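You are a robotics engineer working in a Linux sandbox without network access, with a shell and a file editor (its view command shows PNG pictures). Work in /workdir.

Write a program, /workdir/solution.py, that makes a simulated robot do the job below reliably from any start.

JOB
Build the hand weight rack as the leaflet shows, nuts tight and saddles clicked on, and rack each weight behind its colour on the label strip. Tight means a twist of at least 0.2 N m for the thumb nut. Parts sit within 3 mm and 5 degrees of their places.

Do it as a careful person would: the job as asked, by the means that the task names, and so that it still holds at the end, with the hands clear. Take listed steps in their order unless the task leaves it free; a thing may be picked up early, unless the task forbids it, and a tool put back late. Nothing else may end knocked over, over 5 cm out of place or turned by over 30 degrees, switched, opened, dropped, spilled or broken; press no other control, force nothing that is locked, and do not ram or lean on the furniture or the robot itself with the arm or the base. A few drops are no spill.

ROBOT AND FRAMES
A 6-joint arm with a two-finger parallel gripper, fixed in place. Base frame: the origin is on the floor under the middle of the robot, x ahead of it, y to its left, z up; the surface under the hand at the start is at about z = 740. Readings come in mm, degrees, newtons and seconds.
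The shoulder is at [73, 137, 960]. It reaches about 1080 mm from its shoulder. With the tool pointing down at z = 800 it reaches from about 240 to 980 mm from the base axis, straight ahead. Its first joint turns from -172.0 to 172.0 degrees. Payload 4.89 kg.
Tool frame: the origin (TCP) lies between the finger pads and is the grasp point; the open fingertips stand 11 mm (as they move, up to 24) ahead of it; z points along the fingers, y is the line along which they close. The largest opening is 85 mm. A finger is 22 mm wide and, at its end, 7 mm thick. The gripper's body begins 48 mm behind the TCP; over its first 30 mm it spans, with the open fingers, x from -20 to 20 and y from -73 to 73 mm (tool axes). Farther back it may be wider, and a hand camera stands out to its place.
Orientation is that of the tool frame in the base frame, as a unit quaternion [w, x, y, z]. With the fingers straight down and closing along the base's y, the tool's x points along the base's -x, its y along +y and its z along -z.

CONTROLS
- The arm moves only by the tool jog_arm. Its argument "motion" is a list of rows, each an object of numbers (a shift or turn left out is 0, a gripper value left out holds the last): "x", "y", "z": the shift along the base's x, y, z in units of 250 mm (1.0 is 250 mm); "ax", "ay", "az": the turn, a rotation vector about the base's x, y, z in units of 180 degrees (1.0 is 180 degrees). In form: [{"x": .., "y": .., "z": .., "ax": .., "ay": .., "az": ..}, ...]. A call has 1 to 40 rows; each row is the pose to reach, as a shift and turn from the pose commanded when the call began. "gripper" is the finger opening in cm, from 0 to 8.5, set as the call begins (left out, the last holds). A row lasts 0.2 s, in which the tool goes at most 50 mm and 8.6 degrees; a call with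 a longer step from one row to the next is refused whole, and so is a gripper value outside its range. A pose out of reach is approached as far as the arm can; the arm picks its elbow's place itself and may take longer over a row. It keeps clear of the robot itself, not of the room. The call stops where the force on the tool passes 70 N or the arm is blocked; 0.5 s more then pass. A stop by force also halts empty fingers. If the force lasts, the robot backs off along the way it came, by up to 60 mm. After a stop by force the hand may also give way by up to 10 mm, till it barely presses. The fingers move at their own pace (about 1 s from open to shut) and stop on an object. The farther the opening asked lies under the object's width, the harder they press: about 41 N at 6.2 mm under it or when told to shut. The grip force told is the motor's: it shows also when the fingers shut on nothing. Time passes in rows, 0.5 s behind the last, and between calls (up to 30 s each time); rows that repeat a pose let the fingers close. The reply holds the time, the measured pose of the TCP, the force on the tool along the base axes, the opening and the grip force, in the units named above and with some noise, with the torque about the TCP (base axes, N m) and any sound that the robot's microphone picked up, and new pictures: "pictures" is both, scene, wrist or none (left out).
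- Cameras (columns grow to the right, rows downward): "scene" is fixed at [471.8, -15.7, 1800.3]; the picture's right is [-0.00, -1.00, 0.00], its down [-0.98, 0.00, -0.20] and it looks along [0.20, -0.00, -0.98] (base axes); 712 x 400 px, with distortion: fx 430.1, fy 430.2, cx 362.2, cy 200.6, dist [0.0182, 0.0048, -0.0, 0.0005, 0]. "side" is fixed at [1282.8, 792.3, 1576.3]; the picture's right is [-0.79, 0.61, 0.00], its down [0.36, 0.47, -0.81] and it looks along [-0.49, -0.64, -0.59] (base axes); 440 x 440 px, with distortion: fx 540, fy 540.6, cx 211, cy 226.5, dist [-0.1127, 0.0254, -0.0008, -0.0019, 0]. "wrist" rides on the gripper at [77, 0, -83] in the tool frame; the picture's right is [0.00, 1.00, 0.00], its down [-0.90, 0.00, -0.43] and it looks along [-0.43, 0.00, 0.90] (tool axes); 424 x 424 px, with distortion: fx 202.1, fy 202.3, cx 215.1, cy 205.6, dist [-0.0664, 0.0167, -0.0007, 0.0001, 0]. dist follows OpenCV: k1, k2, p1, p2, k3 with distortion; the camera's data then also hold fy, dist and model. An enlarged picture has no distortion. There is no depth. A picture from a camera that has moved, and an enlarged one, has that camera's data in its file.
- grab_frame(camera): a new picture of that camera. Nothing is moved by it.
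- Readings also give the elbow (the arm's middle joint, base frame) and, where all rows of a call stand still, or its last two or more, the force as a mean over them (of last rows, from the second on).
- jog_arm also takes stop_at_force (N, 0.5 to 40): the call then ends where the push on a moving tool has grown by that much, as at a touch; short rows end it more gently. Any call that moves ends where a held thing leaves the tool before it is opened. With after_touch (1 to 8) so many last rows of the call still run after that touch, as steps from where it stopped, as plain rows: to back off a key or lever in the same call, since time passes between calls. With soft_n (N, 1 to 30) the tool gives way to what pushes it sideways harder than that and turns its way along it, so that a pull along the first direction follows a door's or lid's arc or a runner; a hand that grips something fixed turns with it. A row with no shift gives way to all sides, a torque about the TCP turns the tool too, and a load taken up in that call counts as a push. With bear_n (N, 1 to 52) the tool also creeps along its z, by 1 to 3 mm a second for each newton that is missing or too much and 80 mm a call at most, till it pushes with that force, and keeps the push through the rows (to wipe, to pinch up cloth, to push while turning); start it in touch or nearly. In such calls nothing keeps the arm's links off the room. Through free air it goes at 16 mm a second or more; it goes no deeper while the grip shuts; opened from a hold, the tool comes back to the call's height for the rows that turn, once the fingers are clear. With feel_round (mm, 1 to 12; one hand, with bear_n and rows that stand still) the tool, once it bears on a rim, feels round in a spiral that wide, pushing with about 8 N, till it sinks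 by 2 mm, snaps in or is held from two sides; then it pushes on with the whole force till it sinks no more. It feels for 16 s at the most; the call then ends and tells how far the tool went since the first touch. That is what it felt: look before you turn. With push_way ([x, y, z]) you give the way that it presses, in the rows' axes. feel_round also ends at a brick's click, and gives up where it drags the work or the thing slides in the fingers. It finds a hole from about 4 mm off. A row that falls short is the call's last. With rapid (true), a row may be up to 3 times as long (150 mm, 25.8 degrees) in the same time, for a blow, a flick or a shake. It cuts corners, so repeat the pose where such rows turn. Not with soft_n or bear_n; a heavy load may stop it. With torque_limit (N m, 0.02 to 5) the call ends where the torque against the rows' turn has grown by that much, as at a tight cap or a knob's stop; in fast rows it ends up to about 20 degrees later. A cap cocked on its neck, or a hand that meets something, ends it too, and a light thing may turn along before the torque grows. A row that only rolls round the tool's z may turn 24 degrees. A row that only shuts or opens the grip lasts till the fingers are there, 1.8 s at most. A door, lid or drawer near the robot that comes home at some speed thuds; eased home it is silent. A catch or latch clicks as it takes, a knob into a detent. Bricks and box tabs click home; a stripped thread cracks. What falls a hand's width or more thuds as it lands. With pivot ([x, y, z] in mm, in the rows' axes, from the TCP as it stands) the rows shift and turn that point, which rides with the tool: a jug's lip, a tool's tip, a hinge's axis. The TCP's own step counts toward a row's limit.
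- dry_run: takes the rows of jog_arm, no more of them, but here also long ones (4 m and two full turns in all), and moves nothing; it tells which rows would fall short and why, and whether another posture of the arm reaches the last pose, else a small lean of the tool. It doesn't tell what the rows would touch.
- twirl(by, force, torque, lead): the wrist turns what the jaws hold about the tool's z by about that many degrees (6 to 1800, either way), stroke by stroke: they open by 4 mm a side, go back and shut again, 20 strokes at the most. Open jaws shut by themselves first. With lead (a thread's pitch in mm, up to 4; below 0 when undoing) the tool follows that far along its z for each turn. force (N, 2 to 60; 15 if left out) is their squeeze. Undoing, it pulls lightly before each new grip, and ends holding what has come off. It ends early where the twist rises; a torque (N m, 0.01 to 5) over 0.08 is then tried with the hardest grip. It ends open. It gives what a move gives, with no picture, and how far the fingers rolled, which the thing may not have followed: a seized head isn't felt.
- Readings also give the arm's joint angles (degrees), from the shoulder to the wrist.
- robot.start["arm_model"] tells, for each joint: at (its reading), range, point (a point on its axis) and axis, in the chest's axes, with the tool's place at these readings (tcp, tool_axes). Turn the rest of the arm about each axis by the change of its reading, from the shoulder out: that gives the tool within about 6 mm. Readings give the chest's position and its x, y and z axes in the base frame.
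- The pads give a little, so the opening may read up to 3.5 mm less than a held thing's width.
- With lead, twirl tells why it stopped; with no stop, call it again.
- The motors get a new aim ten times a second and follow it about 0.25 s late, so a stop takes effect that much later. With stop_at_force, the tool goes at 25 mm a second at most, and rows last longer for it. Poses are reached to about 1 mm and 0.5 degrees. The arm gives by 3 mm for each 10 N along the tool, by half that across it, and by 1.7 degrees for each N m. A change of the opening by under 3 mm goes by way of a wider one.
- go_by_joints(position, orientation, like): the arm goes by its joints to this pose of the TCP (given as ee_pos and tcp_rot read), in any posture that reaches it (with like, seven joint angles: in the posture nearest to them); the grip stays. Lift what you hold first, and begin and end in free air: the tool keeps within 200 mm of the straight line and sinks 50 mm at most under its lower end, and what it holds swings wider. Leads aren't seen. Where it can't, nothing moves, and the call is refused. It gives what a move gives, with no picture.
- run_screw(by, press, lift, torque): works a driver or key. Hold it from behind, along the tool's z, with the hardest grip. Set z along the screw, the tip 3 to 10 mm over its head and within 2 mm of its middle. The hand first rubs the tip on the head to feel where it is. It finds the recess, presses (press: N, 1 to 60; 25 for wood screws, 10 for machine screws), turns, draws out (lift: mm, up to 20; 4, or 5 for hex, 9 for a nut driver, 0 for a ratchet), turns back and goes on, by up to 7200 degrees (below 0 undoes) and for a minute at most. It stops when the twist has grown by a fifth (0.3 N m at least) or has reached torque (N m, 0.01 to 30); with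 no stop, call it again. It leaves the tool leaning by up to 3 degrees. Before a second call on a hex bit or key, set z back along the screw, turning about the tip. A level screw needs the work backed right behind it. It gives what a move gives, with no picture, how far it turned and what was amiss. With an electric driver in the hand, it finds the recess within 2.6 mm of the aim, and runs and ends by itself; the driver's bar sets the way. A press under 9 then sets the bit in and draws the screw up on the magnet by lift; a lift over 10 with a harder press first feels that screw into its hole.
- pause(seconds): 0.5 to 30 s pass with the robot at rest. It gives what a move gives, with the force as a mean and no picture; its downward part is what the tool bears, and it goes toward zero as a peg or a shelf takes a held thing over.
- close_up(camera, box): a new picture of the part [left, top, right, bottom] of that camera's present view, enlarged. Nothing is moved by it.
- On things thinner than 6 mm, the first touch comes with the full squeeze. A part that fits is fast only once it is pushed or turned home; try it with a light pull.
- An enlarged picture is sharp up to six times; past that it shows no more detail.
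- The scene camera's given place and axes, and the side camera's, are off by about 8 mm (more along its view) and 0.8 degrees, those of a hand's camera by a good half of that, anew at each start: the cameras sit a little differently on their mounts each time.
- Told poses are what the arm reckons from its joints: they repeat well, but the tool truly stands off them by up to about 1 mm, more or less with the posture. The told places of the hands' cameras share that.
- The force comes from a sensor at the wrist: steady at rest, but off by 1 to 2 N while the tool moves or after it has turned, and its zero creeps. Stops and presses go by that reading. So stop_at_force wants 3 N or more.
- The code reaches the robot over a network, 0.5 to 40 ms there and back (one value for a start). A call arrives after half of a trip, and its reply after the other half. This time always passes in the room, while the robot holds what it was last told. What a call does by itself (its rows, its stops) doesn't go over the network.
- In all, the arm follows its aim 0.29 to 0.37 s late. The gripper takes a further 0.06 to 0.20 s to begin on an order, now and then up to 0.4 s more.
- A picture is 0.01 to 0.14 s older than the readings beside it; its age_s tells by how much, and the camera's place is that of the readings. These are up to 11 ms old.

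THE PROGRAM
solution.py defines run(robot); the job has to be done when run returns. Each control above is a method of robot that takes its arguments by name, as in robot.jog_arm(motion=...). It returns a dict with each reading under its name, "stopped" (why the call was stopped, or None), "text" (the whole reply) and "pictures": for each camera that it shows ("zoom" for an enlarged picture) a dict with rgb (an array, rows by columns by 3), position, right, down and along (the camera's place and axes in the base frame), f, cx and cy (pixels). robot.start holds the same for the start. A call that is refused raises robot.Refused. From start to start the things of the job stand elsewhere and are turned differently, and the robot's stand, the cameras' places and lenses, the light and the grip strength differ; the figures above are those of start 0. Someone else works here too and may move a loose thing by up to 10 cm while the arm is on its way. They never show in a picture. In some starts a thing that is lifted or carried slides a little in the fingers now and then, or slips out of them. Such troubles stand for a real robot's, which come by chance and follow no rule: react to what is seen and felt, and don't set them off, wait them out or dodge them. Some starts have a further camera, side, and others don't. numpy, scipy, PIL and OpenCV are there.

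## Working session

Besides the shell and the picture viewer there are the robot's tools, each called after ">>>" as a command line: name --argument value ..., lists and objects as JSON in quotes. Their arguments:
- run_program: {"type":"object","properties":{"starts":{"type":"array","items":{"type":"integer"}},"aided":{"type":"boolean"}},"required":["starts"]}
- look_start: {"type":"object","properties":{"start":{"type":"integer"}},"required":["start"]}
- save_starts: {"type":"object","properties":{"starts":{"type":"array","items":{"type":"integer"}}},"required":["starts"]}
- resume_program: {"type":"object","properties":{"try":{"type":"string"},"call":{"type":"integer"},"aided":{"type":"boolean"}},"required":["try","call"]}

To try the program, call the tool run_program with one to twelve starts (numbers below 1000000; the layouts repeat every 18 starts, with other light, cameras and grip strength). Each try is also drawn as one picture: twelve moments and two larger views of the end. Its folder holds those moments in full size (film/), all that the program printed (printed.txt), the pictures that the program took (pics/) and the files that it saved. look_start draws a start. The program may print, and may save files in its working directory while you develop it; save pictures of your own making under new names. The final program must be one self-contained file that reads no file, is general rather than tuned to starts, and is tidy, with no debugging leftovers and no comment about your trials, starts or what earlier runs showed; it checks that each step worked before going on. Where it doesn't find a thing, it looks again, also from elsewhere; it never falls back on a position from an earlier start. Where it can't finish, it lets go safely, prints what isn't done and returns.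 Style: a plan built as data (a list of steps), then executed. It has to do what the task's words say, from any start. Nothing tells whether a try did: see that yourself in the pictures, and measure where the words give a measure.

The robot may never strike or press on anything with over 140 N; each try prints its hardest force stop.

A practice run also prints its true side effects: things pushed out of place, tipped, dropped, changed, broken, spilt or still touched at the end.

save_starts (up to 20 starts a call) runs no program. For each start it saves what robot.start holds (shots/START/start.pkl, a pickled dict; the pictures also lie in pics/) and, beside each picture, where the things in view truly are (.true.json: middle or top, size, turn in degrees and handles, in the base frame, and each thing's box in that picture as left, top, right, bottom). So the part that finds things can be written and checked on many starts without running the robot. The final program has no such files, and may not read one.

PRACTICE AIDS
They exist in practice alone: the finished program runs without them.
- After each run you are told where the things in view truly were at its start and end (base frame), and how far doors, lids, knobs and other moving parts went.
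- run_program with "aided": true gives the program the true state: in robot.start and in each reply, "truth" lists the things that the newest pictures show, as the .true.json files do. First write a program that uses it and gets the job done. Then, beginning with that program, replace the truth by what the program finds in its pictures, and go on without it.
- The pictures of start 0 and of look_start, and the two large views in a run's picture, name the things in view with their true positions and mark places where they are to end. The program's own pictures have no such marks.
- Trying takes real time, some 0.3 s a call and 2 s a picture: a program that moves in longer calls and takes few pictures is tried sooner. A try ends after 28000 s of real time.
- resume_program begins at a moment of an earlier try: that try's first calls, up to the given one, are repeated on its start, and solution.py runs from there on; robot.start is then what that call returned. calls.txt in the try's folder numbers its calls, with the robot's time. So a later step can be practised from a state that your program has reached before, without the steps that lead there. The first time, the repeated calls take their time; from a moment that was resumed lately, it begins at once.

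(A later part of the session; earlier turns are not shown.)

>>> run_program --starts '[288,289,290,291,292,293,294,1011,2024,3045,40006,500007]'

```text
start 288: the program ran to its end; ended at 1245 s after 780 calls; force stops 0; side effects: none; picture: runs/030_start288/film.png
truly, at the start (base frame, mm): hand weight rack frame middle [734.0, -176.0, 780.0], turned -135.0 degrees; rack rail middle [647.0, -77.0, 751.0], turned -132.0 degrees; rack rail middle [605.0, -21.0, 751.0], turned -135.0 degrees; label strip middle [586.0, 37.0, 747.0], turned -131.0 degrees; vinyl hand weight middle [939.0, 38.0, 761.0], turned -64.0 degrees; vinyl hand weight middle [820.0, 250.0, 761.0], turned -28.0 degrees; vinyl hand weight middle [1037.0, -19.0, 764.0], turned -29.0 degrees; vinyl hand weight middle [886.0, 177.0, 764.0], turned -48.0 degrees; thumb nut middle [751.0, 171.0, 749.0], turned -132.0 degrees; rack saddle middle [421.0, -172.0, 754.0], turned -162.0 degrees; rack saddle middle [457.0, -268.0, 754.0], turned 163.0 degrees; rack saddle middle [530.0, -319.0, 754.0], turned 55.0 degrees; rack saddle middle [577.0, -376.0, 754.0], turned -153.0 degrees; thumb nut middle [839.0, 79.0, 749.0], turned -150.0 degrees; rack saddle middle [336.0, -213.0, 754.0], turned -121.0 degrees; rack saddle middle [386.0, -302.0, 754.0], turned -135.0 degrees
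truly, at the end (base frame, mm): hand weight rack frame middle [734.0, -176.0, 780.0], turned -135.0 degrees; rack rail middle [782.0, -225.0, 801.0], turned -135.0 degrees; rack rail middle [708.0, -151.0, 801.0], turned -135.0 degrees; label strip middle [684.0, -126.0, 765.0], turned -135.0 degrees; vinyl hand weight middle [823.0, -112.0, 835.0], turned -135.0 degrees; vinyl hand weight middle [772.0, -162.0, 835.0], turned -135.0 degrees; vinyl hand weight middle [669.0, -264.0, 838.0], turned -135.0 degrees; vinyl hand weight middle [720.0, -213.0, 838.0], turned -135.0 degrees; thumb nut middle [660.0, -346.0, 815.0], turned -160.0 degrees; rack saddle middle [785.0, -75.0, 813.0], turned -135.0 degrees; rack saddle middle [734.0, -125.0, 813.0], turned -136.0 degrees; rack saddle middle [682.0, -176.0, 813.0], turned 45.0 degrees; rack saddle middle [631.0, -227.0, 813.0], turned -135.0 degrees; thumb nut middle [831.0, -30.0, 815.0], turned -158.0 degrees; rack saddle middle [859.0, -149.0, 813.0], turned -135.0 degrees; rack saddle middle [808.0, -200.0, 813.0], turned -135.0 degrees
label strip: the label strip has slipped
pink weight in place 2: a move was stopped (stopped in row 10: the held thing left the tool; the commanded pose is now the measured one)
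The rack is built and the weights are racked.

start 289: the program ran to its end; ended at 1189 s after 708 calls; force stops 0; side effects: none; picture: runs/030_start289/film.png
truly, at the start (base frame, mm): hand weight rack frame middle [700.0, -131.0, 780.0], turned -133.0 degrees; rack rail middle [600.0, -56.0, 751.0], turned -134.0 degrees; rack rail middle [561.0, -8.0, 751.0], turned -140.0 degrees; label strip middle [501.0, 34.0, 747.0], turned -139.0 degrees; vinyl hand weight middle [935.0, 128.0, 761.0], turned -74.0 degrees; vinyl hand weight middle [818.0, 311.0, 761.0], turned -45.0 degrees; vinyl hand weight middle [1046.0, 56.0, 764.0], turned -73.0 degrees; vinyl hand weight middle [885.0, 256.0, 764.0], turned -42.0 degrees; thumb nut middle [783.0, 185.0, 749.0], turned -133.0 degrees; rack saddle middle [347.0, -157.0, 754.0], turned -156.0 degrees; rack saddle middle [411.0, -200.0, 754.0], turned -122.0 degrees; rack saddle middle [463.0, -273.0, 754.0], turned 107.0 degrees; rack saddle middle [583.0, -374.0, 754.0], turned -155.0 degrees; thumb nut middle [721.0, 157.0, 749.0], turned 91.0 degrees; rack saddle middle [295.0, -238.0, 754.0], turned -113.0 degrees; rack saddle middle [337.0, -334.0, 754.0], turned -143.0 degrees
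truly, at the end (base frame, mm): hand weight rack frame middle [700.0, -131.0, 780.0], turned -133.0 degrees; rack rail middle [752.0, -178.0, 801.0], turned -133.0 degrees; rack rail middle [674.0, -108.0, 801.0], turned -133.0 degrees; label strip middle [647.0, -83.0, 765.0], turned -133.0 degrees; vinyl hand weight middle [786.0, -63.0, 835.0], turned -132.0 degrees; vinyl hand weight middle [737.0, -116.0, 835.0], turned -132.0 degrees; vinyl hand weight middle [640.0, -223.0, 838.0], turned -132.0 degrees; vinyl hand weight middle [689.0, -169.0, 838.0], turned -132.0 degrees; thumb nut middle [790.0, 19.0, 815.0], turned -158.0 degrees; rack saddle middle [747.0, -29.0, 813.0], turned -133.0 degrees; rack saddle middle [776.0, -151.0, 813.0], turned -133.0 degrees; rack saddle middle [649.0, -135.0, 813.0], turned -133.0 degrees; rack saddle middle [601.0, -187.0, 813.0], turned -133.0 degrees; thumb nut middle [635.0, -305.0, 815.0], turned 129.0 degrees; rack saddle middle [825.0, -98.0, 813.0], turned -133.0 degrees; rack saddle middle [698.0, -82.0, 813.0], turned -133.0 degrees
The rack is built and the weights are racked.

start 290: the program ran to its end; ended at 1244 s after 760 calls; force stops 0; side effects: none; picture: runs/030_start290/film.png
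truly, at the start (base frame, mm): hand weight rack frame middle [800.0, -203.0, 780.0], turned -138.0 degrees; rack rail middle [670.0, -127.0, 751.0], turned -135.0 degrees; rack rail middle [617.0, -81.0, 751.0], turned -131.0 degrees; label strip middle [577.0, -28.0, 747.0], turned -133.0 degrees; vinyl hand weight middle [981.0, 70.0, 761.0], turned -35.0 degrees; vinyl hand weight middle [853.0, 246.0, 761.0], turned -45.0 degrees; vinyl hand weight middle [1062.0, 8.0, 764.0], turned -52.0 degrees; vinyl hand weight middle [946.0, 185.0, 764.0], turned -46.0 degrees; thumb nut middle [760.0, 86.0, 749.0], turned 31.0 degrees; rack saddle middle [449.0, -245.0, 754.0], turned -130.0 degrees; rack saddle middle [492.0, -287.0, 754.0], turned -139.0 degrees; rack saddle middle [545.0, -341.0, 754.0], turned -127.0 degrees; rack saddle middle [653.0, -447.0, 754.0], turned -146.0 degrees; thumb nut middle [826.0, 62.0, 749.0], turned -124.0 degrees; rack saddle middle [356.0, -295.0, 754.0], turned -119.0 degrees; rack saddle middle [404.0, -212.0, 754.0], turned -125.0 degrees
truly, at the end (base frame, mm): hand weight rack frame middle [800.0, -203.0, 780.0], turned -138.0 degrees; rack rail middle [776.0, -177.0, 801.0], turned -138.0 degrees; rack rail middle [846.0, -253.0, 801.0], turned -138.0 degrees; label strip middle [752.0, -150.0, 765.0], turned -138.0 degrees; vinyl hand weight middle [838.0, -191.0, 835.0], turned -138.0 degrees; vinyl hand weight middle [891.0, -143.0, 835.0], turned -138.0 degrees; vinyl hand weight middle [732.0, -288.0, 838.0], turned -138.0 degrees; vinyl hand weight middle [785.0, -240.0, 838.0], turned -138.0 degrees; thumb nut middle [903.0, -61.0, 815.0], turned 51.0 degrees; rack saddle middle [856.0, -105.0, 813.0],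 turned -138.0 degrees; rack saddle middle [803.0, -153.0, 813.0], turned -138.0 degrees; rack saddle middle [820.0, -278.0, 813.0], turned -138.0 degrees; rack saddle middle [697.0, -250.0, 813.0], turned -138.0 degrees; thumb nut middle [719.0, -370.0, 815.0], turned -96.0 degrees; rack saddle middle [927.0, -181.0, 813.0], turned -138.0 degrees; rack saddle middle [873.0, -229.0, 813.0], turned -138.0 degrees
saddle 1 on the front rail: the saddle was not grasped as meant
The rack is built and the weights are racked.

start 291: the program ran to its end; ended at 1221 s after 708 calls; force stops 0; side effects: none; picture: runs/030_start291/film.png
truly, at the start (base frame, mm): hand weight rack frame middle [693.0, -148.0, 780.0], turned 42.0 degrees; rack rail middle [602.0, -28.0, 751.0], turned -137.0 degrees; rack rail middle [568.0, 16.0, 751.0], turned -133.0 degrees; label strip middle [514.0, 39.0, 747.0], turned -131.0 degrees; vinyl hand weight middle [915.0, 183.0, 761.0], turned -38.0 degrees; vinyl hand weight middle [746.0, 269.0, 761.0], turned -42.0 degrees; vinyl hand weight middle [1016.0, 73.0, 764.0], turned -11.0 degrees; vinyl hand weight middle [846.0, 243.0, 764.0], turned -42.0 degrees; thumb nut middle [767.0, 168.0, 749.0], turned -122.0 degrees; rack saddle middle [370.0, -165.0, 754.0], turned -152.0 degrees; rack saddle middle [446.0, -213.0, 754.0], turned -137.0 degrees; rack saddle middle [464.0, -279.0, 754.0], turned -130.0 degrees; rack saddle middle [575.0, -370.0, 754.0], turned -146.0 degrees; thumb nut middle [806.0, 62.0, 749.0], turned -119.0 degrees; rack saddle middle [293.0, -224.0, 754.0], turned 161.0 degrees; rack saddle middle [360.0, -292.0, 754.0], turned -157.0 degrees
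truly, at the end (base frame, mm): hand weight rack frame middle [693.0, -148.0, 780.0], turned 42.0 degrees; rack rail middle [717.0, -173.0, 801.0], turned -138.0 degrees; rack rail middle [647.0, -96.0, 801.0], turned -138.0 degrees; label strip middle [741.0, -200.0, 765.0], turned 42.0 degrees; vinyl hand weight middle [655.0, -159.0, 835.0], turned -138.0 degrees; vinyl hand weight middle [602.0, -207.0, 835.0], turned -138.0 degrees; vinyl hand weight middle [762.0, -63.0, 838.0], turned -138.0 degrees; vinyl hand weight middle [709.0, -111.0, 838.0], turned -138.0 degrees; thumb nut middle [588.0, -289.0, 815.0], turned -126.0 degrees; rack saddle middle [728.0, -24.0, 813.0], turned -138.0 degrees; rack saddle middle [743.0, -149.0, 813.0], turned -138.0 degrees; rack saddle middle [690.0, -197.0, 813.0], turned -138.0 degrees; rack saddle middle [567.0, -167.0, 813.0], turned -138.0 degrees; thumb nut middle [776.0, 18.0, 815.0], turned -124.0 degrees; rack saddle middle [797.0, -101.0, 813.0], turned -138.0 degrees; rack saddle middle [674.0, -72.0, 813.0], turned -138.0 degrees
The rack is built and the weights are racked.

start 292: the program ran to its end; ended at 1122 s after 685 calls; force stops 0; side effects: none; picture: runs/030_start292/film.png
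truly, at the start (base frame, mm): hand weight rack frame middle [608.0, -234.0, 780.0], turned -138.0 degrees; rack rail middle [510.0, -131.0, 751.0], turned -132.0 degrees; rack rail middle [448.0, -108.0, 751.0], turned -135.0 degrees; label strip middle [394.0, -92.0, 747.0], turned -136.0 degrees; vinyl hand weight middle [873.0, 10.0, 761.0], turned -43.0 degrees; vinyl hand weight middle [655.0, 178.0, 761.0], turned -39.0 degrees; vinyl hand weight middle [913.0, -79.0, 764.0], turned -42.0 degrees; vinyl hand weight middle [762.0, 146.0, 764.0], turned -41.0 degrees; thumb nut middle [664.0, 60.0, 749.0], turned -150.0 degrees; rack saddle middle [232.0, -236.0, 754.0], turned -116.0 degrees; rack saddle middle [327.0, -309.0, 754.0], turned -126.0 degrees; rack saddle middle [381.0, -379.0, 754.0], turned -93.0 degrees; rack saddle middle [489.0, -454.0, 754.0], turned -103.0 degrees; thumb nut middle [788.0, -59.0, 749.0], turned -133.0 degrees; rack saddle middle [180.0, -356.0, 754.0], turned -127.0 degrees; rack saddle middle [236.0, -428.0, 754.0], turned -153.0 degrees
truly, at the end (base frame, mm): hand weight rack frame middle [608.0, -234.0, 780.0], turned -138.0 degrees; rack rail middle [653.0, -285.0, 801.0], turned -138.0 degrees; rack rail middle [584.0, -208.0, 801.0], turned -138.0 degrees; label strip middle [560.0, -182.0, 765.0], turned -138.0 degrees; vinyl hand weight middle [646.0, -223.0, 835.0], turned -137.0 degrees; vinyl hand weight middle [699.0, -174.0, 835.0], turned -138.0 degrees; vinyl hand weight middle [539.0, -321.0, 838.0], turned -138.0 degrees; vinyl hand weight middle [593.0, -271.0, 838.0], turned -138.0 degrees; thumb nut middle [711.0, -92.0, 815.0], turned -163.0 degrees; rack saddle middle [733.0, -213.0, 813.0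], turned -138.0 degrees; rack saddle middle [610.0, -184.0, 813.0], turned -138.0 degrees; rack saddle middle [557.0, -233.0, 813.0], turned -138.0 degrees; rack saddle middle [504.0, -281.0, 813.0], turned -137.0 degrees; thumb nut middle [527.0, -401.0, 815.0], turned -165.0 degrees; rack saddle middle [664.0, -136.0, 813.0], turned -138.0 degrees; rack saddle middle [680.0, -261.0, 813.0], turned -138.0 degrees
The rack is built and the weights are racked.

start 293: the program ran to its end; ended at 1189 s after 677 calls; force stops 0; side effects: none; picture: runs/030_start293/film.png
truly, at the start (base frame, mm): hand weight rack frame middle [639.0, -279.0, 780.0], turned -138.0 degrees; rack rail middle [540.0, -192.0, 751.0], turned -137.0 degrees; rack rail middle [476.0, -144.0, 751.0], turned -132.0 degrees; label strip middle [447.0, -93.0, 747.0], turned -132.0 degrees; vinyl hand weight middle [898.0, 35.0, 761.0], turned -17.0 degrees; vinyl hand weight middle [726.0, 147.0, 761.0], turned -48.0 degrees; vinyl hand weight middle [974.0, -78.0, 764.0], turned -9.0 degrees; vinyl hand weight middle [810.0, 109.0, 764.0], turned -37.0 degrees; thumb nut middle [693.0, 35.0, 749.0], turned -164.0 degrees; rack saddle middle [287.0, -298.0, 754.0], turned -134.0 degrees; rack saddle middle [360.0, -346.0, 754.0], turned -148.0 degrees; rack saddle middle [399.0, -407.0, 754.0], turned -154.0 degrees; rack saddle middle [492.0, -485.0, 754.0], turned -127.0 degrees; thumb nut middle [780.0, -23.0, 749.0], turned -157.0 degrees; rack saddle middle [191.0, -356.0, 754.0], turned -97.0 degrees; rack saddle middle [282.0, -399.0, 754.0], turned -126.0 degrees
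truly, at the end (base frame, mm): hand weight rack frame middle [639.0, -279.0, 780.0], turned -138.0 degrees; rack rail middle [686.0, -330.0, 801.0], turned -138.0 degrees; rack rail middle [616.0, -252.0, 801.0], turned -138.0 degrees; label strip middle [592.0, -226.0, 765.0], turned -138.0 degrees; vinyl hand weight middle [678.0, -267.0, 835.0], turned 42.0 degrees; vinyl hand weight middle [731.0, -219.0, 835.0], turned -137.0 degrees; vinyl hand weight middle [571.0, -364.0, 838.0], turned 42.0 degrees; vinyl hand weight middle [625.0, -316.0, 838.0], turned -138.0 degrees; thumb nut middle [558.0, -446.0, 815.0], turned 125.0 degrees; rack saddle middle [766.0, -257.0, 813.0], turned -138.0 degrees; rack saddle middle [713.0, -306.0, 813.0], turned -138.0 degrees; rack saddle middle [660.0, -354.0, 813.0], turned -138.0 degrees; rack saddle middle [536.0, -325.0, 813.0], turned -138.0 degrees; thumb nut middle [743.0, -137.0, 815.0], turned -161.0 degrees; rack saddle middle [696.0, -180.0, 813.0], turned -138.0 degrees; rack saddle middle [643.0, -228.0, 813.0], turned -138.0 degrees
back rail: the rail has slipped
The rack is built and the weights are racked.

start 294: the program ran to its end; ended at 1267 s after 771 calls; force stops 0; side effects: none; picture: runs/030_start294/film.png
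truly, at the start (base frame, mm): hand weight rack frame middle [562.0, -305.0, 780.0], turned -139.0 degrees; rack rail middle [445.0, -212.0, 751.0], turned -141.0 degrees; rack rail middle [431.0, -128.0, 751.0], turned -134.0 degrees; label strip middle [380.0, -88.0, 747.0], turned -136.0 degrees; vinyl hand weight middle [764.0, -29.0, 761.0], turned -41.0 degrees; vinyl hand weight middle [677.0, 188.0, 761.0], turned -35.0 degrees; vinyl hand weight middle [871.0, -64.0, 764.0], turned -59.0 degrees; vinyl hand weight middle [728.0, 120.0, 764.0], turned -48.0 degrees; thumb nut middle [653.0, 27.0, 749.0], turned -164.0 degrees; rack saddle middle [223.0, -231.0, 754.0], turned -134.0 degrees; rack saddle middle [266.0, -353.0, 754.0], turned 142.0 degrees; rack saddle middle [327.0, -424.0, 754.0], turned -135.0 degrees; rack saddle middle [413.0, -499.0, 754.0], turned -132.0 degrees; thumb nut middle [697.0, -6.0, 749.0], turned -133.0 degrees; rack saddle middle [179.0, -352.0, 754.0], turned -53.0 degrees; rack saddle middle [223.0, -432.0, 754.0], turned -127.0 degrees
truly, at the end (base frame, mm): hand weight rack frame middle [562.0, -305.0, 780.0], turned -139.0 degrees; rack rail middle [540.0, -278.0, 801.0], turned -139.0 degrees; rack rail middle [607.0, -357.0, 801.0], turned -139.0 degrees; label strip middle [514.0, -251.0, 765.0], turned -139.0 degrees; vinyl hand weight middle [602.0, -294.0, 835.0], turned -138.0 degrees; vinyl hand weight middle [654.0, -247.0, 835.0], turned -139.0 degrees; vinyl hand weight middle [546.0, -342.0, 838.0], turned -139.0 degrees; vinyl hand weight middle [492.0, -389.0, 838.0], turned -139.0 degrees; thumb nut middle [669.0, -165.0, 815.0], turned -167.0 degrees; rack saddle middle [621.0, -207.0, 813.0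], turned -139.0 degrees; rack saddle middle [634.0, -333.0, 813.0], turned -139.0 degrees; rack saddle middle [512.0, -302.0, 813.0], turned -139.0 degrees; rack saddle middle [526.0, -428.0, 813.0], turned -139.0 degrees; thumb nut middle [478.0, -470.0, 815.0], turned -96.0 degrees; rack saddle middle [689.0, -286.0, 813.0], turned 41.0 degrees; rack saddle middle [567.0, -254.0, 813.0], turned -139.0 degrees
saddle 1 on the front rail: the saddle was not grasped as meant
pink weight in place 2: the pink weight has slipped
pink weight in place 2: a move was stopped (stopped in row 1: the held thing left the tool; the commanded pose is now the measured one)
green weight in place 4: a move was stopped (stopped in row 11: the held thing left the tool; the commanded pose is now the measured one)
The rack is built and the weights are racked.

start 1011: the program ran to its end; ended at 1184 s after 712 calls; force stops 0; side effects: none; picture: runs/030_start1011/film.png
truly, at the start (base frame, mm): hand weight rack frame middle [693.0, -148.0, 780.0], turned 42.0 degrees; rack rail middle [602.0, -28.0, 751.0], turned -137.0 degrees; rack rail middle [568.0, 16.0, 751.0], turned -133.0 degrees; label strip middle [514.0, 39.0, 747.0], turned -131.0 degrees; vinyl hand weight middle [915.0, 183.0, 761.0], turned -38.0 degrees; vinyl hand weight middle [746.0, 269.0, 761.0], turned -42.0 degrees; vinyl hand weight middle [1016.0, 73.0, 764.0], turned -11.0 degrees; vinyl hand weight middle [846.0, 243.0, 764.0], turned -42.0 degrees; thumb nut middle [767.0, 168.0, 749.0], turned -122.0 degrees; rack saddle middle [370.0, -165.0, 754.0], turned -152.0 degrees; rack saddle middle [446.0, -213.0, 754.0], turned -137.0 degrees; rack saddle middle [464.0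, -279.0, 754.0], turned -130.0 degrees; rack saddle middle [575.0, -370.0, 754.0], turned -146.0 degrees; thumb nut middle [806.0, 62.0, 749.0], turned -119.0 degrees; rack saddle middle [293.0, -224.0, 754.0], turned 161.0 degrees; rack saddle middle [360.0, -292.0, 754.0], turned -157.0 degrees
truly, at the end (base frame, mm): hand weight rack frame middle [693.0, -148.0, 780.0], turned 42.0 degrees; rack rail middle [716.0, -174.0, 801.0], turned -138.0 degrees; rack rail middle [647.0, -96.0, 801.0], turned -138.0 degrees; label strip middle [741.0, -201.0, 765.0], turned 42.0 degrees; vinyl hand weight middle [655.0, -159.0, 835.0], turned -138.0 degrees; vinyl hand weight middle [602.0, -207.0, 835.0], turned -138.0 degrees; vinyl hand weight middle [763.0, -62.0, 838.0], turned -138.0 degrees; vinyl hand weight middle [709.0, -111.0, 838.0], turned -138.0 degrees; thumb nut middle [588.0, -288.0, 815.0], turned -131.0 degrees; rack saddle middle [797.0, -102.0, 813.0], turned -139.0 degrees; rack saddle middle [743.0, -150.0, 813.0], turned -138.0 degrees; rack saddle middle [690.0, -198.0, 813.0], turned -138.0 degrees; rack saddle middle [567.0, -168.0, 813.0], turned -138.0 degrees; thumb nut middle [775.0, 18.0, 815.0], turned -129.0 degrees; rack saddle middle [728.0, -24.0, 813.0], turned -138.0 degrees; rack saddle middle [674.0, -72.0, 813.0], turned -138.0 degrees
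saddle 1 on the front rail: the saddle was not grasped as meant
The rack is built and the weights are racked.

start 2024: the program ran to its end; ended at 1383 s after 761 calls; force stops 0; side effects: none; picture: runs/030_start2024/film.png
truly, at the start (base frame, mm): hand weight rack frame middle [750.0, -333.0, 780.0], turned -132.0 degrees; rack rail middle [635.0, -239.0, 751.0], turned -135.0 degrees; rack rail middle [613.0, -195.0, 751.0], turned -135.0 degrees; label strip middle [535.0, -131.0, 747.0], turned -135.0 degrees; vinyl hand weight middle [947.0, -120.0, 761.0], turned -39.0 degrees; vinyl hand weight middle [746.0, 55.0, 761.0], turned -45.0 degrees; vinyl hand weight middle [1067.0, -171.0, 764.0], turned -32.0 degrees; vinyl hand weight middle [874.0, 40.0, 764.0], turned -50.0 degrees; thumb nut middle [761.0, -15.0, 749.0], turned -142.0 degrees; rack saddle middle [425.0, -291.0, 754.0], turned -87.0 degrees; rack saddle middle [465.0, -409.0, 754.0], turned -139.0 degrees; rack saddle middle [531.0, -469.0, 754.0], turned 62.0 degrees; rack saddle middle [621.0, -565.0, 754.0], turned -145.0 degrees; thumb nut middle [883.0, -93.0, 749.0], turned -154.0 degrees; rack saddle middle [363.0, -391.0, 754.0], turned -61.0 degrees; rack saddle middle [398.0, -472.0, 754.0], turned -173.0 degrees
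truly, at the end (base frame, mm): hand weight rack frame middle [750.0, -332.0, 780.0], turned -132.0 degrees; rack rail middle [800.0, -379.0, 801.0], turned -132.0 degrees; rack rail middle [724.0, -309.0, 801.0], turned -133.0 degrees; label strip middle [697.0, -285.0, 765.0], turned -132.0 degrees; vinyl hand weight middle [786.0, -318.0, 835.0], turned -132.0 degrees; vinyl hand weight middle [835.0, -264.0, 835.0], turned -133.0 degrees; vinyl hand weight middle [689.0, -423.0, 838.0], turned -133.0 degrees; vinyl hand weight middle [739.0, -370.0, 838.0], turned -133.0 degrees; thumb nut middle [840.0, -182.0, 815.0], turned -90.0 degrees; rack saddle middle [873.0, -300.0, 813.0], turned -132.0 degrees; rack saddle middle [825.0, -353.0, 813.0], turned -133.0 degrees; rack saddle middle [699.0, -335.0, 813.0], turned 47.0 degrees; rack saddle middle [728.0, -459.0, 813.0], turned -133.0 degrees; thumb nut middle [684.0, -506.0, 815.0], turned 54.0 degrees; rack saddle middle [797.0, -229.0, 813.0], turned 48.0 degrees; rack saddle middle [748.0, -282.0, 813.0], turned -133.0 degrees
saddle 2 on the front rail: a move was stopped (stopped in row 8: the held thing left the tool; the commanded pose is now the measured one)
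The rack is built and the weights are racked.

start 3045: the program ran to its end; ended at 1231 s after 723 calls; force stops 0; side effects: none; picture: runs/030_start3045/film.png
truly, at the start (base frame, mm): hand weight rack frame middle [693.0, -148.0, 780.0], turned 42.0 degrees; rack rail middle [602.0, -28.0, 751.0], turned -137.0 degrees; rack rail middle [568.0, 16.0, 751.0], turned -133.0 degrees; label strip middle [514.0, 39.0, 747.0], turned -131.0 degrees; vinyl hand weight middle [915.0, 183.0, 761.0], turned -38.0 degrees; vinyl hand weight middle [746.0, 269.0, 761.0], turned -42.0 degrees; vinyl hand weight middle [1016.0, 73.0, 764.0], turned -11.0 degrees; vinyl hand weight middle [846.0, 243.0, 764.0], turned -42.0 degrees; thumb nut middle [767.0, 168.0, 749.0], turned -122.0 degrees; rack saddle middle [370.0, -165.0, 754.0], turned -152.0 degrees; rack saddle middle [446.0, -213.0, 754.0], turned -137.0 degrees; rack saddle middle [464.0, -279.0, 754.0], turned -130.0 degrees; rack saddle middle [575.0, -370.0, 754.0], turned -146.0 degrees; thumb nut middle [806.0, 62.0, 749.0], turned -119.0 degrees; rack saddle middle [293.0, -224.0, 754.0], turned 161.0 degrees; rack saddle middle [360.0, -292.0, 754.0], turned -157.0 degrees
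truly, at the end (base frame, mm): hand weight rack frame middle [693.0, -148.0, 780.0], turned 42.0 degrees; rack rail middle [716.0, -174.0, 801.0], turned -138.0 degrees; rack rail middle [647.0, -96.0, 801.0], turned -138.0 degrees; label strip middle [741.0, -200.0, 765.0], turned 42.0 degrees; vinyl hand weight middle [656.0, -159.0, 835.0], turned -138.0 degrees; vinyl hand weight middle [602.0, -207.0, 835.0], turned -138.0 degrees; vinyl hand weight middle [763.0, -63.0, 838.0], turned -138.0 degrees; vinyl hand weight middle [709.0, -111.0, 838.0], turned -138.0 degrees; thumb nut middle [588.0, -289.0, 815.0], turned -130.0 degrees; rack saddle middle [727.0, -24.0, 813.0], turned -138.0 degrees; rack saddle middle [743.0, -150.0, 813.0], turned -138.0 degrees; rack saddle middle [689.0, -198.0, 813.0], turned -138.0 degrees; rack saddle middle [566.0, -168.0, 813.0], turned -138.0 degrees; thumb nut middle [775.0, 18.0, 815.0], turned -130.0 degrees; rack saddle middle [796.0, -102.0, 813.0], turned -138.0 degrees; rack saddle middle [673.0, -72.0, 813.0], turned -138.0 degrees
The rack is built and the weights are racked.

start 40006: the program ran to its end; ended at 1284 s after 766 calls; force stops 0; side effects: none; picture: runs/030_start40006/film.png
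truly, at the start (base frame, mm): hand weight rack frame middle [724.0, -142.0, 780.0], turned -140.0 degrees; rack rail middle [615.0, -58.0, 751.0], turned -137.0 degrees; rack rail middle [572.0, 7.0, 751.0], turned -134.0 degrees; label strip middle [492.0, 11.0, 747.0], turned -130.0 degrees; vinyl hand weight middle [965.0, 146.0, 761.0], turned -62.0 degrees; vinyl hand weight middle [797.0, 288.0, 761.0], turned -31.0 degrees; vinyl hand weight middle [1031.0, 41.0, 764.0], turned -44.0 degrees; vinyl hand weight middle [891.0, 259.0, 764.0], turned -49.0 degrees; thumb nut middle [772.0, 145.0, 749.0], turned -148.0 degrees; rack saddle middle [333.0, -161.0, 754.0], turned -147.0 degrees; rack saddle middle [406.0, -215.0, 754.0], turned -141.0 degrees; rack saddle middle [466.0, -280.0, 754.0], turned -141.0 degrees; rack saddle middle [560.0, -342.0, 754.0], turned -44.0 degrees; thumb nut middle [826.0, 111.0, 749.0], turned -121.0 degrees; rack saddle middle [256.0, -240.0, 754.0], turned 40.0 degrees; rack saddle middle [356.0, -292.0, 754.0], turned -167.0 degrees
truly, at the end (base frame, mm): hand weight rack frame middle [724.0, -142.0, 780.0], turned -140.0 degrees; rack rail middle [768.0, -194.0, 801.0], turned -140.0 degrees; rack rail middle [701.0, -115.0, 801.0], turned -140.0 degrees; label strip middle [678.0, -88.0, 765.0], turned -140.0 degrees; vinyl hand weight middle [762.0, -132.0, 835.0], turned -140.0 degrees; vinyl hand weight middle [817.0, -85.0, 835.0], turned -140.0 degrees; vinyl hand weight middle [653.0, -224.0, 838.0], turned -140.0 degrees; vinyl hand weight middle [708.0, -178.0, 838.0], turned -140.0 degrees; thumb nut middle [832.0, -4.0, 815.0], turned -167.0 degrees; rack saddle middle [783.0, -45.0, 813.0], turned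 -140.0 degrees; rack saddle middle [796.0, -171.0, 813.0], turned -140.0 degrees; rack saddle middle [673.0, -138.0, 813.0], turned -140.0 degrees; rack saddle middle [686.0, -264.0, 813.0], turned 40.0 degrees; thumb nut middle [637.0, -306.0, 815.0], turned -96.0 degrees; rack saddle middle [851.0, -125.0, 813.0], turned 40.0 degrees; rack saddle middle [728.0, -92.0, 813.0], turned -140.0 degrees
nut on the front rail: the thumb nut was not grasped as meant
The rack is built and the weights are racked.

start 500007: the program ran to its end; ended at 1182 s after 716 calls; force stops 0; side effects: none; picture: runs/030_start500007/film.png
truly, at the start (base frame, mm): hand weight rack frame middle [693.0, -148.0, 780.0], turned 42.0 degrees; rack rail middle [602.0, -28.0, 751.0], turned -137.0 degrees; rack rail middle [568.0, 16.0, 751.0], turned -133.0 degrees; label strip middle [514.0, 39.0, 747.0], turned -131.0 degrees; vinyl hand weight middle [915.0, 183.0, 761.0], turned -38.0 degrees; vinyl hand weight middle [746.0, 269.0, 761.0], turned -42.0 degrees; vinyl hand weight middle [1016.0, 73.0, 764.0], turned -11.0 degrees; vinyl hand weight middle [846.0, 243.0, 764.0], turned -42.0 degrees; thumb nut middle [767.0, 168.0, 749.0], turned -122.0 degrees; rack saddle middle [370.0, -165.0, 754.0], turned -152.0 degrees; rack saddle middle [446.0, -213.0, 754.0], turned -137.0 degrees; rack saddle middle [464.0, -279.0, 754.0], turned -130.0 degrees; rack saddle middle [575.0, -370.0, 754.0], turned -146.0 degrees; thumb nut middle [806.0, 62.0, 749.0], turned -119.0 degrees; rack saddle middle [293.0, -224.0, 754.0], turned 161.0 degrees; rack saddle middle [360.0, -292.0, 754.0], turned -157.0 degrees
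truly, at the end (base frame, mm): hand weight rack frame middle [693.0, -148.0, 780.0], turned 42.0 degrees; rack rail middle [716.0, -175.0, 801.0], turned -138.0 degrees; rack rail middle [646.0, -96.0, 801.0], turned -138.0 degrees; label strip middle [741.0, -201.0, 765.0], turned 42.0 degrees; vinyl hand weight middle [655.0, -159.0, 835.0], turned -138.0 degrees; vinyl hand weight middle [601.0, -207.0, 835.0], turned -139.0 degrees; vinyl hand weight middle [763.0, -63.0, 838.0], turned -138.0 degrees; vinyl hand weight middle [709.0, -112.0, 838.0], turned -138.0 degrees; thumb nut middle [588.0, -288.0, 815.0], turned -131.0 degrees; rack saddle middle [727.0, -24.0, 813.0], turned -138.0 degrees; rack saddle middle [743.0, -150.0, 813.0], turned -138.0 degrees; rack saddle middle [689.0, -199.0, 813.0], turned -138.0 degrees; rack saddle middle [566.0, -168.0, 813.0], turned -138.0 degrees; thumb nut middle [776.0, 18.0, 815.0], turned -134.0 degrees; rack saddle middle [797.0, -102.0, 813.0], turned -138.0 degrees; rack saddle middle [673.0, -72.0, 813.0], turned -138.0 degrees
The rack is built and the weights are racked.
```

```bash
cd /workdir && cat > chk30.py <<'EOF'
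src=open('chk.py').read()
T={
288:"734 -176 780 -135;782 -225 801 -135;708 -151 801 -135;684 -126 765 -135;823 -112 835 -135;772 -162 835 -135;669 -264 838 -135;720 -213 838 -135;660 -346 815 0;785 -75 813 -135;734 -125 813 -136;682 -176 813 45;631 -227 813 -135;831 -30 815 0;859 -149 813 -135;808 -200 813 -135",
289:"700 -131 780 -133;752 -178 801 -133;674 -108 801 -133;647 -83 765 -133;786 -63 835 -132;737 -116 835 -132;640 -223 838 -132;689 -169 838 -132;790 19 815 0;747 -29 813 -133;776 -151 813 -133;649 -135 813 -133;601 -187 813 -133;635 -305 815 0;825 -98 813 -133;698 -82 813 -133",
290:"800 -203 780 -138;776 -177 801 -138;846 -253 801 -138;752 -150 765 -138;838 -191 835 -138;891 -143 835 -138;732 -288 838 -138;785 -240 838 -138;903 -61 815 0;856 -105 813 -138;803 -153 813 -138;820 -278 813 -138;697 -250 813 -138;719 -370 815 0;927 -181 813 -138;873 -229 813 -138",
291:"693 -148 780 42;717 -173 801 -138;647 -96 801 -138;741 -200 765 42;655 -159 835 -138;602 -207 835 -138;762 -63 838 -138;709 -111 838 -138;588 -289 815 0;728 -24 813 -138;743 -149 813 -138;690 -197 813 -138;567 -167 813 -138;776 18 815 0;797 -101 813 -138;674 -72 813 -138",
292:"608 -234 780 -138;653 -285 801 -138;584 -208 801 -138;560 -182 765 -138;646 -223 835 -137;699 -174 835 -138;539 -321 838 -138;593 -271 838 -138;711 -92 815 0;733 -213 813 -138;610 -184 813 -138;557 -233 813 -138;504 -281 813 -137;527 -401 815 0;664 -136 813 -138;680 -261 813 -138",
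293:"639 -279 780 -138;686 -330 801 -138;616 -252 801 -138;592 -226 765 -138;678 -267 835 42;731 -219 835 -137;571 -364 838 42;625 -316 838 -138;558 -446 815 0;766 -257 813 -138;713 -306 813 -138;660 -354 813 -138;536 -325 813 -138;743 -137 815 0;696 -180 813 -138;643 -228 813 -138",
294:"562 -305 780 -139;540 -278 801 -139;607 -357 801 -139;514 -251 765 -139;602 -294 835 -138;654 -247 835 -139;546 -342 838 -139;492 -389 838 -139;669 -165 815 0;621 -207 813 -139;634 -333 813 -139;512 -302 813 -139;526 -428 813 -139;478 -470 815 0;689 -286 813 41;567 -254 813 -139",
1011:"693 -148 780 42;716 -174 801 -138;647 -96 801 -138;741 -201 765 42;655 -159 835 -138;602 -207 835 -138;763 -62 838 -138;709 -111 838 -138;588 -288 815 0;797 -102 813 -139;743 -150 813 -138;690 -198 813 -138;567 -168 813 -138;775 18 815 0;728 -24 813 -138;674 -72 813 -138",
2024:"750 -332 780 -132.5;800 -379 801 -132;724 -309 801 -133;697 -285 765 -132;786 -318 835 -132;835 -264 835 -133;689 -423 838 -133;739 -370 838 -133;840 -182 815 0;873 -300 813 -132;825 -353 813 -133;699 -335 813 47;728 -459 813 -133;684 -506 815 0;797 -229 813 48;748 -282 813 -133",
3045:"693 -148 780 42;716 -174 801 -138;647 -96 801 -138;741 -200 765 42;656 -159 835 -138;602 -207 835 -138;763 -63 838 -138;709 -111 838 -138;588 -289 815 0;727 -24 813 -138;743 -150 813 -138;689 -198 813 -138;566 -168 813 -138;775 18 815 0;796 -102 813 -138;673 -72 813 -138",
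40006:"724 -142 780 -140;768 -194 801 -140;701 -115 801 -140;678 -88 765 -140;762 -132 835 -140;817 -85 835 -140;653 -224 838 -140;708 -178 838 -140;832 -4 815 0;783 -45 813 -140;796 -171 813 -140;673 -138 813 -140;686 -264 813 40;637 -306 815 0;851 -125 813 40;728 -92 813 -140",
500007:"693 -148 780 42;716 -175 801 -138;646 -96 801 -138;741 -201 765 42;655 -159 835 -138;601 -207 835 -139;763 -63 838 -138;709 -112 838 -138;588 -288 815 0;727 -24 813 -138;743 -150 813 -138;689 -199 813 -138;566 -168 813 -138;776 18 815 0;797 -102 813 -138;673 -72 813 -138"}
import numpy as np
exec(src[src.index("K='f r"):])
EOF
python3 chk30.py
python3 - <<'EOF'
from PIL import Image, ImageDraw
import glob
ds=sorted(glob.glob('runs/030_start*'),key=lambda d:int(d.split('start')[1]))
m=Image.new('RGB',(3*560,4*350))
for i,d in enumerate(ds):
    im=Image.open(sorted(glob.glob(d+'/film/*'))[-1]).convert('RGB').resize((560,350))
    ImageDraw.Draw(im).text((5,25),d.split('start')[1],fill=(255,255,0))
    m.paste(im,((i%3)*560,(i//3)*350))
m.save('v/end30c.png')
W=380
m=Image.new('RGB',(4*W,3*W))
for i,d in enumerate(ds):
    im=Image.open(sorted(glob.glob(d+'/pics/*_zoom.png'))[-3]).convert('RGB').resize((W,W))
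    ImageDraw.Draw(im).text((5,5),d.split('start')[1],fill=(255,255,0))
    m.paste(im,((i%4)*W,(i//4)*W))
m.save('v/end30a.png')
EOF
cmp solution.py runs/030_start288/solution.py && cmp solution.py runs/029_start277/solution.py && echo same
```

```text
288 {'r': 1.3, 's': 0.3, 'p': 0.8, 'g': 0.8, 'n': 1.2, 'd': 2.0} deg 1.0
289 {'r': 1.5, 's': 1.2, 'p': 0.6, 'g': 1.9, 'n': 2.2, 'd': 1.8} deg 1.0
290 {'r': 1.3, 's': 0.5, 'p': 0.7, 'g': 0.9, 'n': 1.7, 'd': 1.2} deg 0
291 {'r': 1.2, 's': 0.9, 'p': 0.9, 'g': 0.7, 'n': 1.4, 'd': 2.0} deg 0
292 {'r': 1.2, 's': 0.9, 'p': 0.7, 'g': 2.1, 'n': 1.7, 'd': 1.4} deg 1.0
293 {'r': 1.1, 's': 0.6, 'p': 1.0, 'g': 1.4, 'n': 1.0, 'd': 1.6} deg 1.0
294 {'r': 1.1, 's': 1.5, 'p': 1.7, 'g': 0.6, 'n': 0.8, 'd': 1.3} deg 1.0
1011 {'r': 0.7, 's': 0.5, 'p': 0.9, 'g': 1.6, 'n': 1.3, 'd': 1.1} deg 1.0
2024 {'r': 1.0, 's': 1.2, 'p': 1.4, 'g': 0.8, 'n': 0.9, 'd': 1.3} deg 0.5
3045 {'r': 0.7, 's': 0.9, 'p': 1.2, 'g': 1.1, 'n': 0.6, 'd': 1.1} deg 0
40006 {'r': 0.9, 's': 0.5, 'p': 0.9, 'g': 0.9, 'n': 1.4, 'd': 1.5} deg 0
500007 {'r': 1.1, 's': 0.5, 'p': 0.7, 'g': 1.1, 'n': 1.4, 'd': 1.1} deg 1.0
same
```

View /workdir/v/end30c.png

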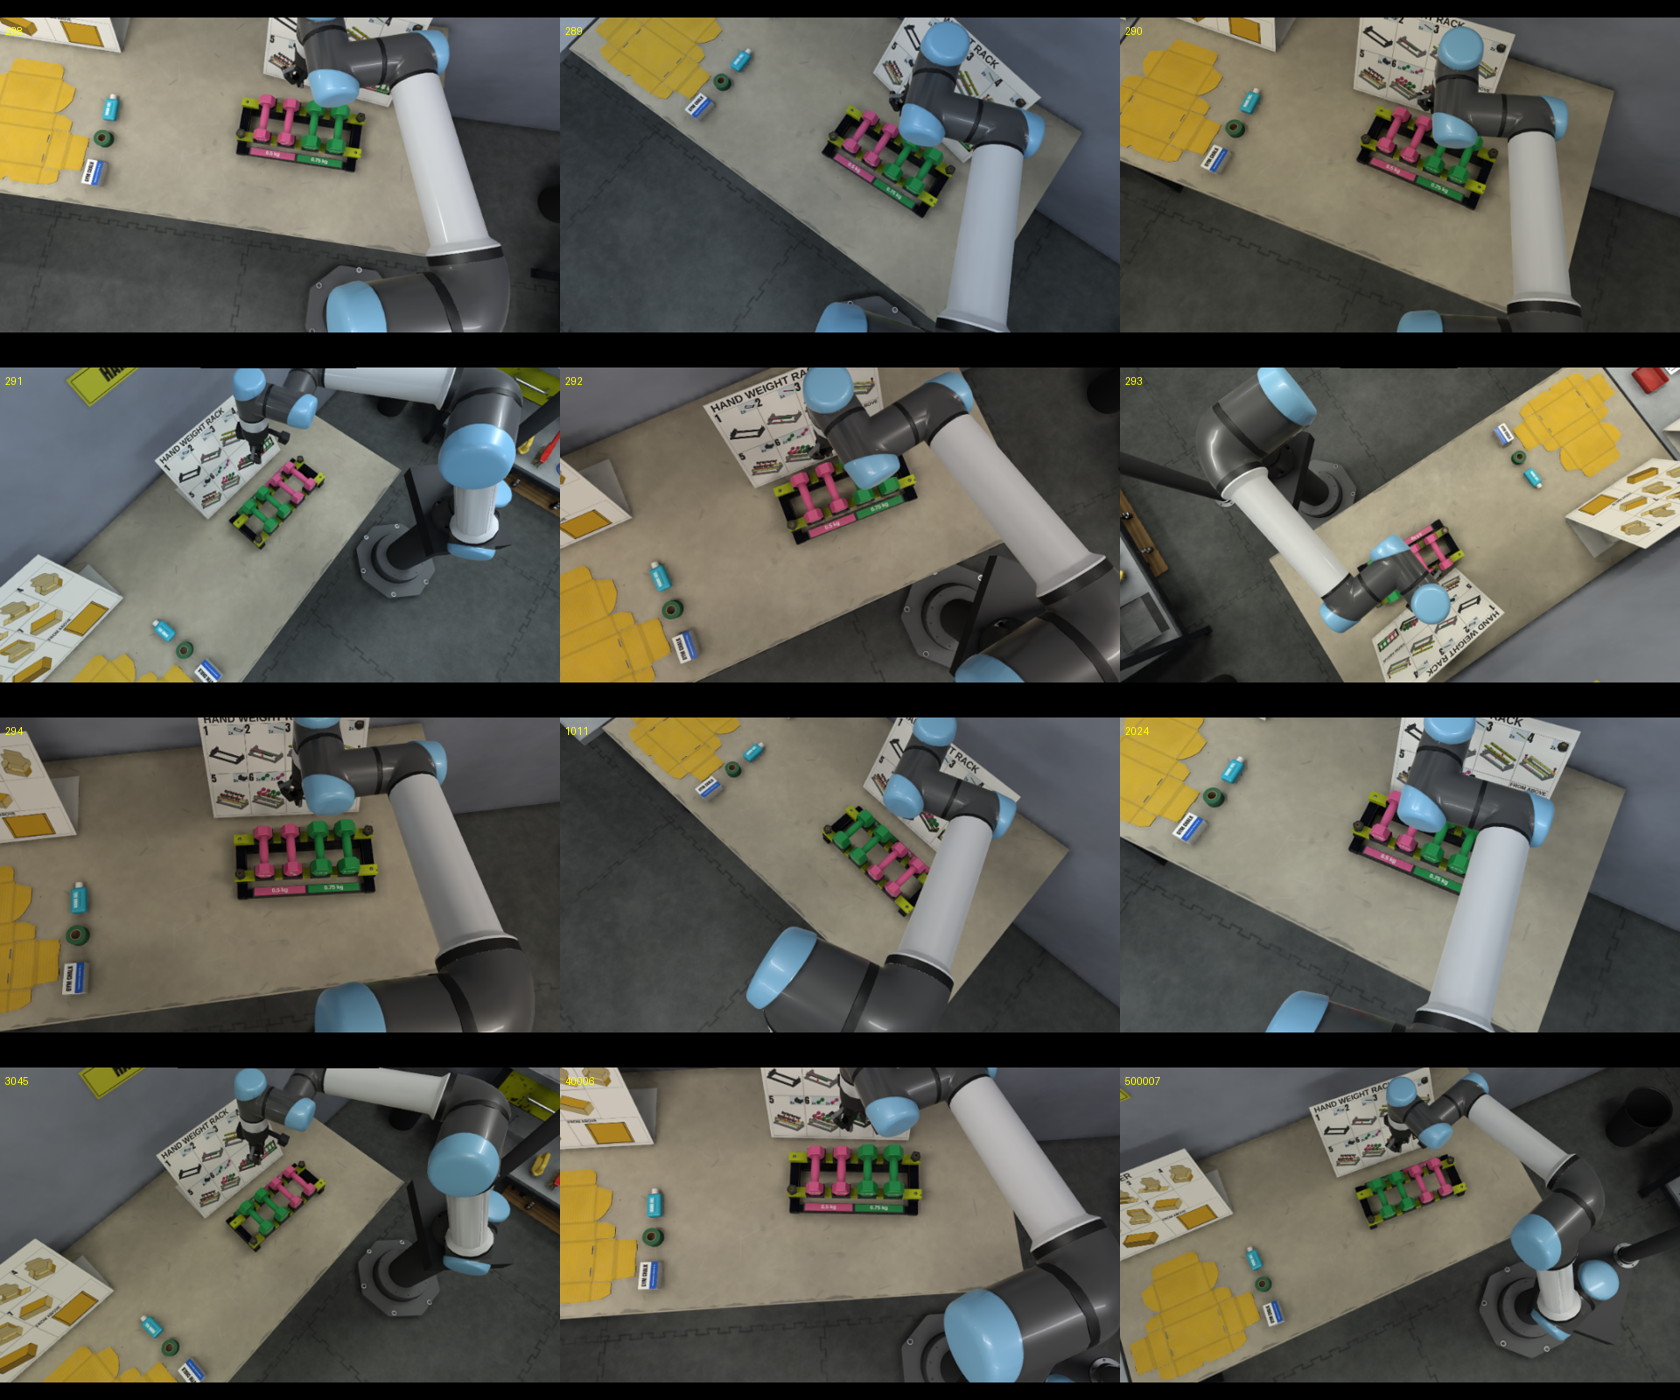

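View /workdir/v/end30a.png

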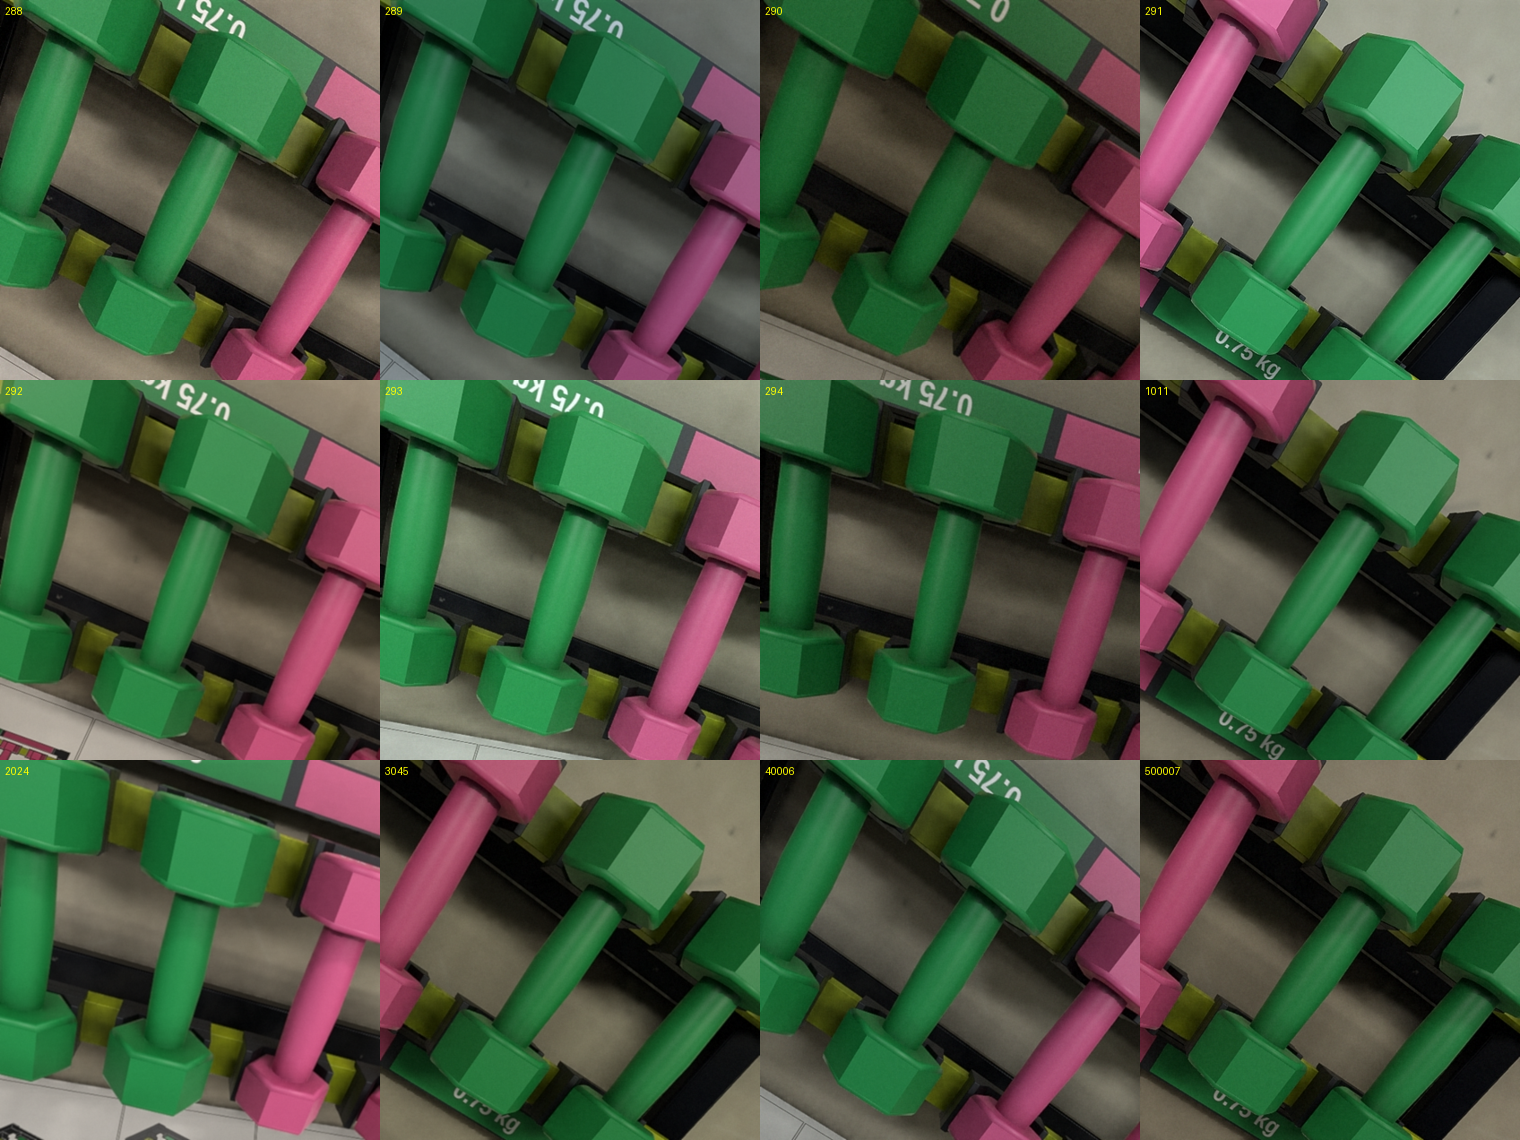

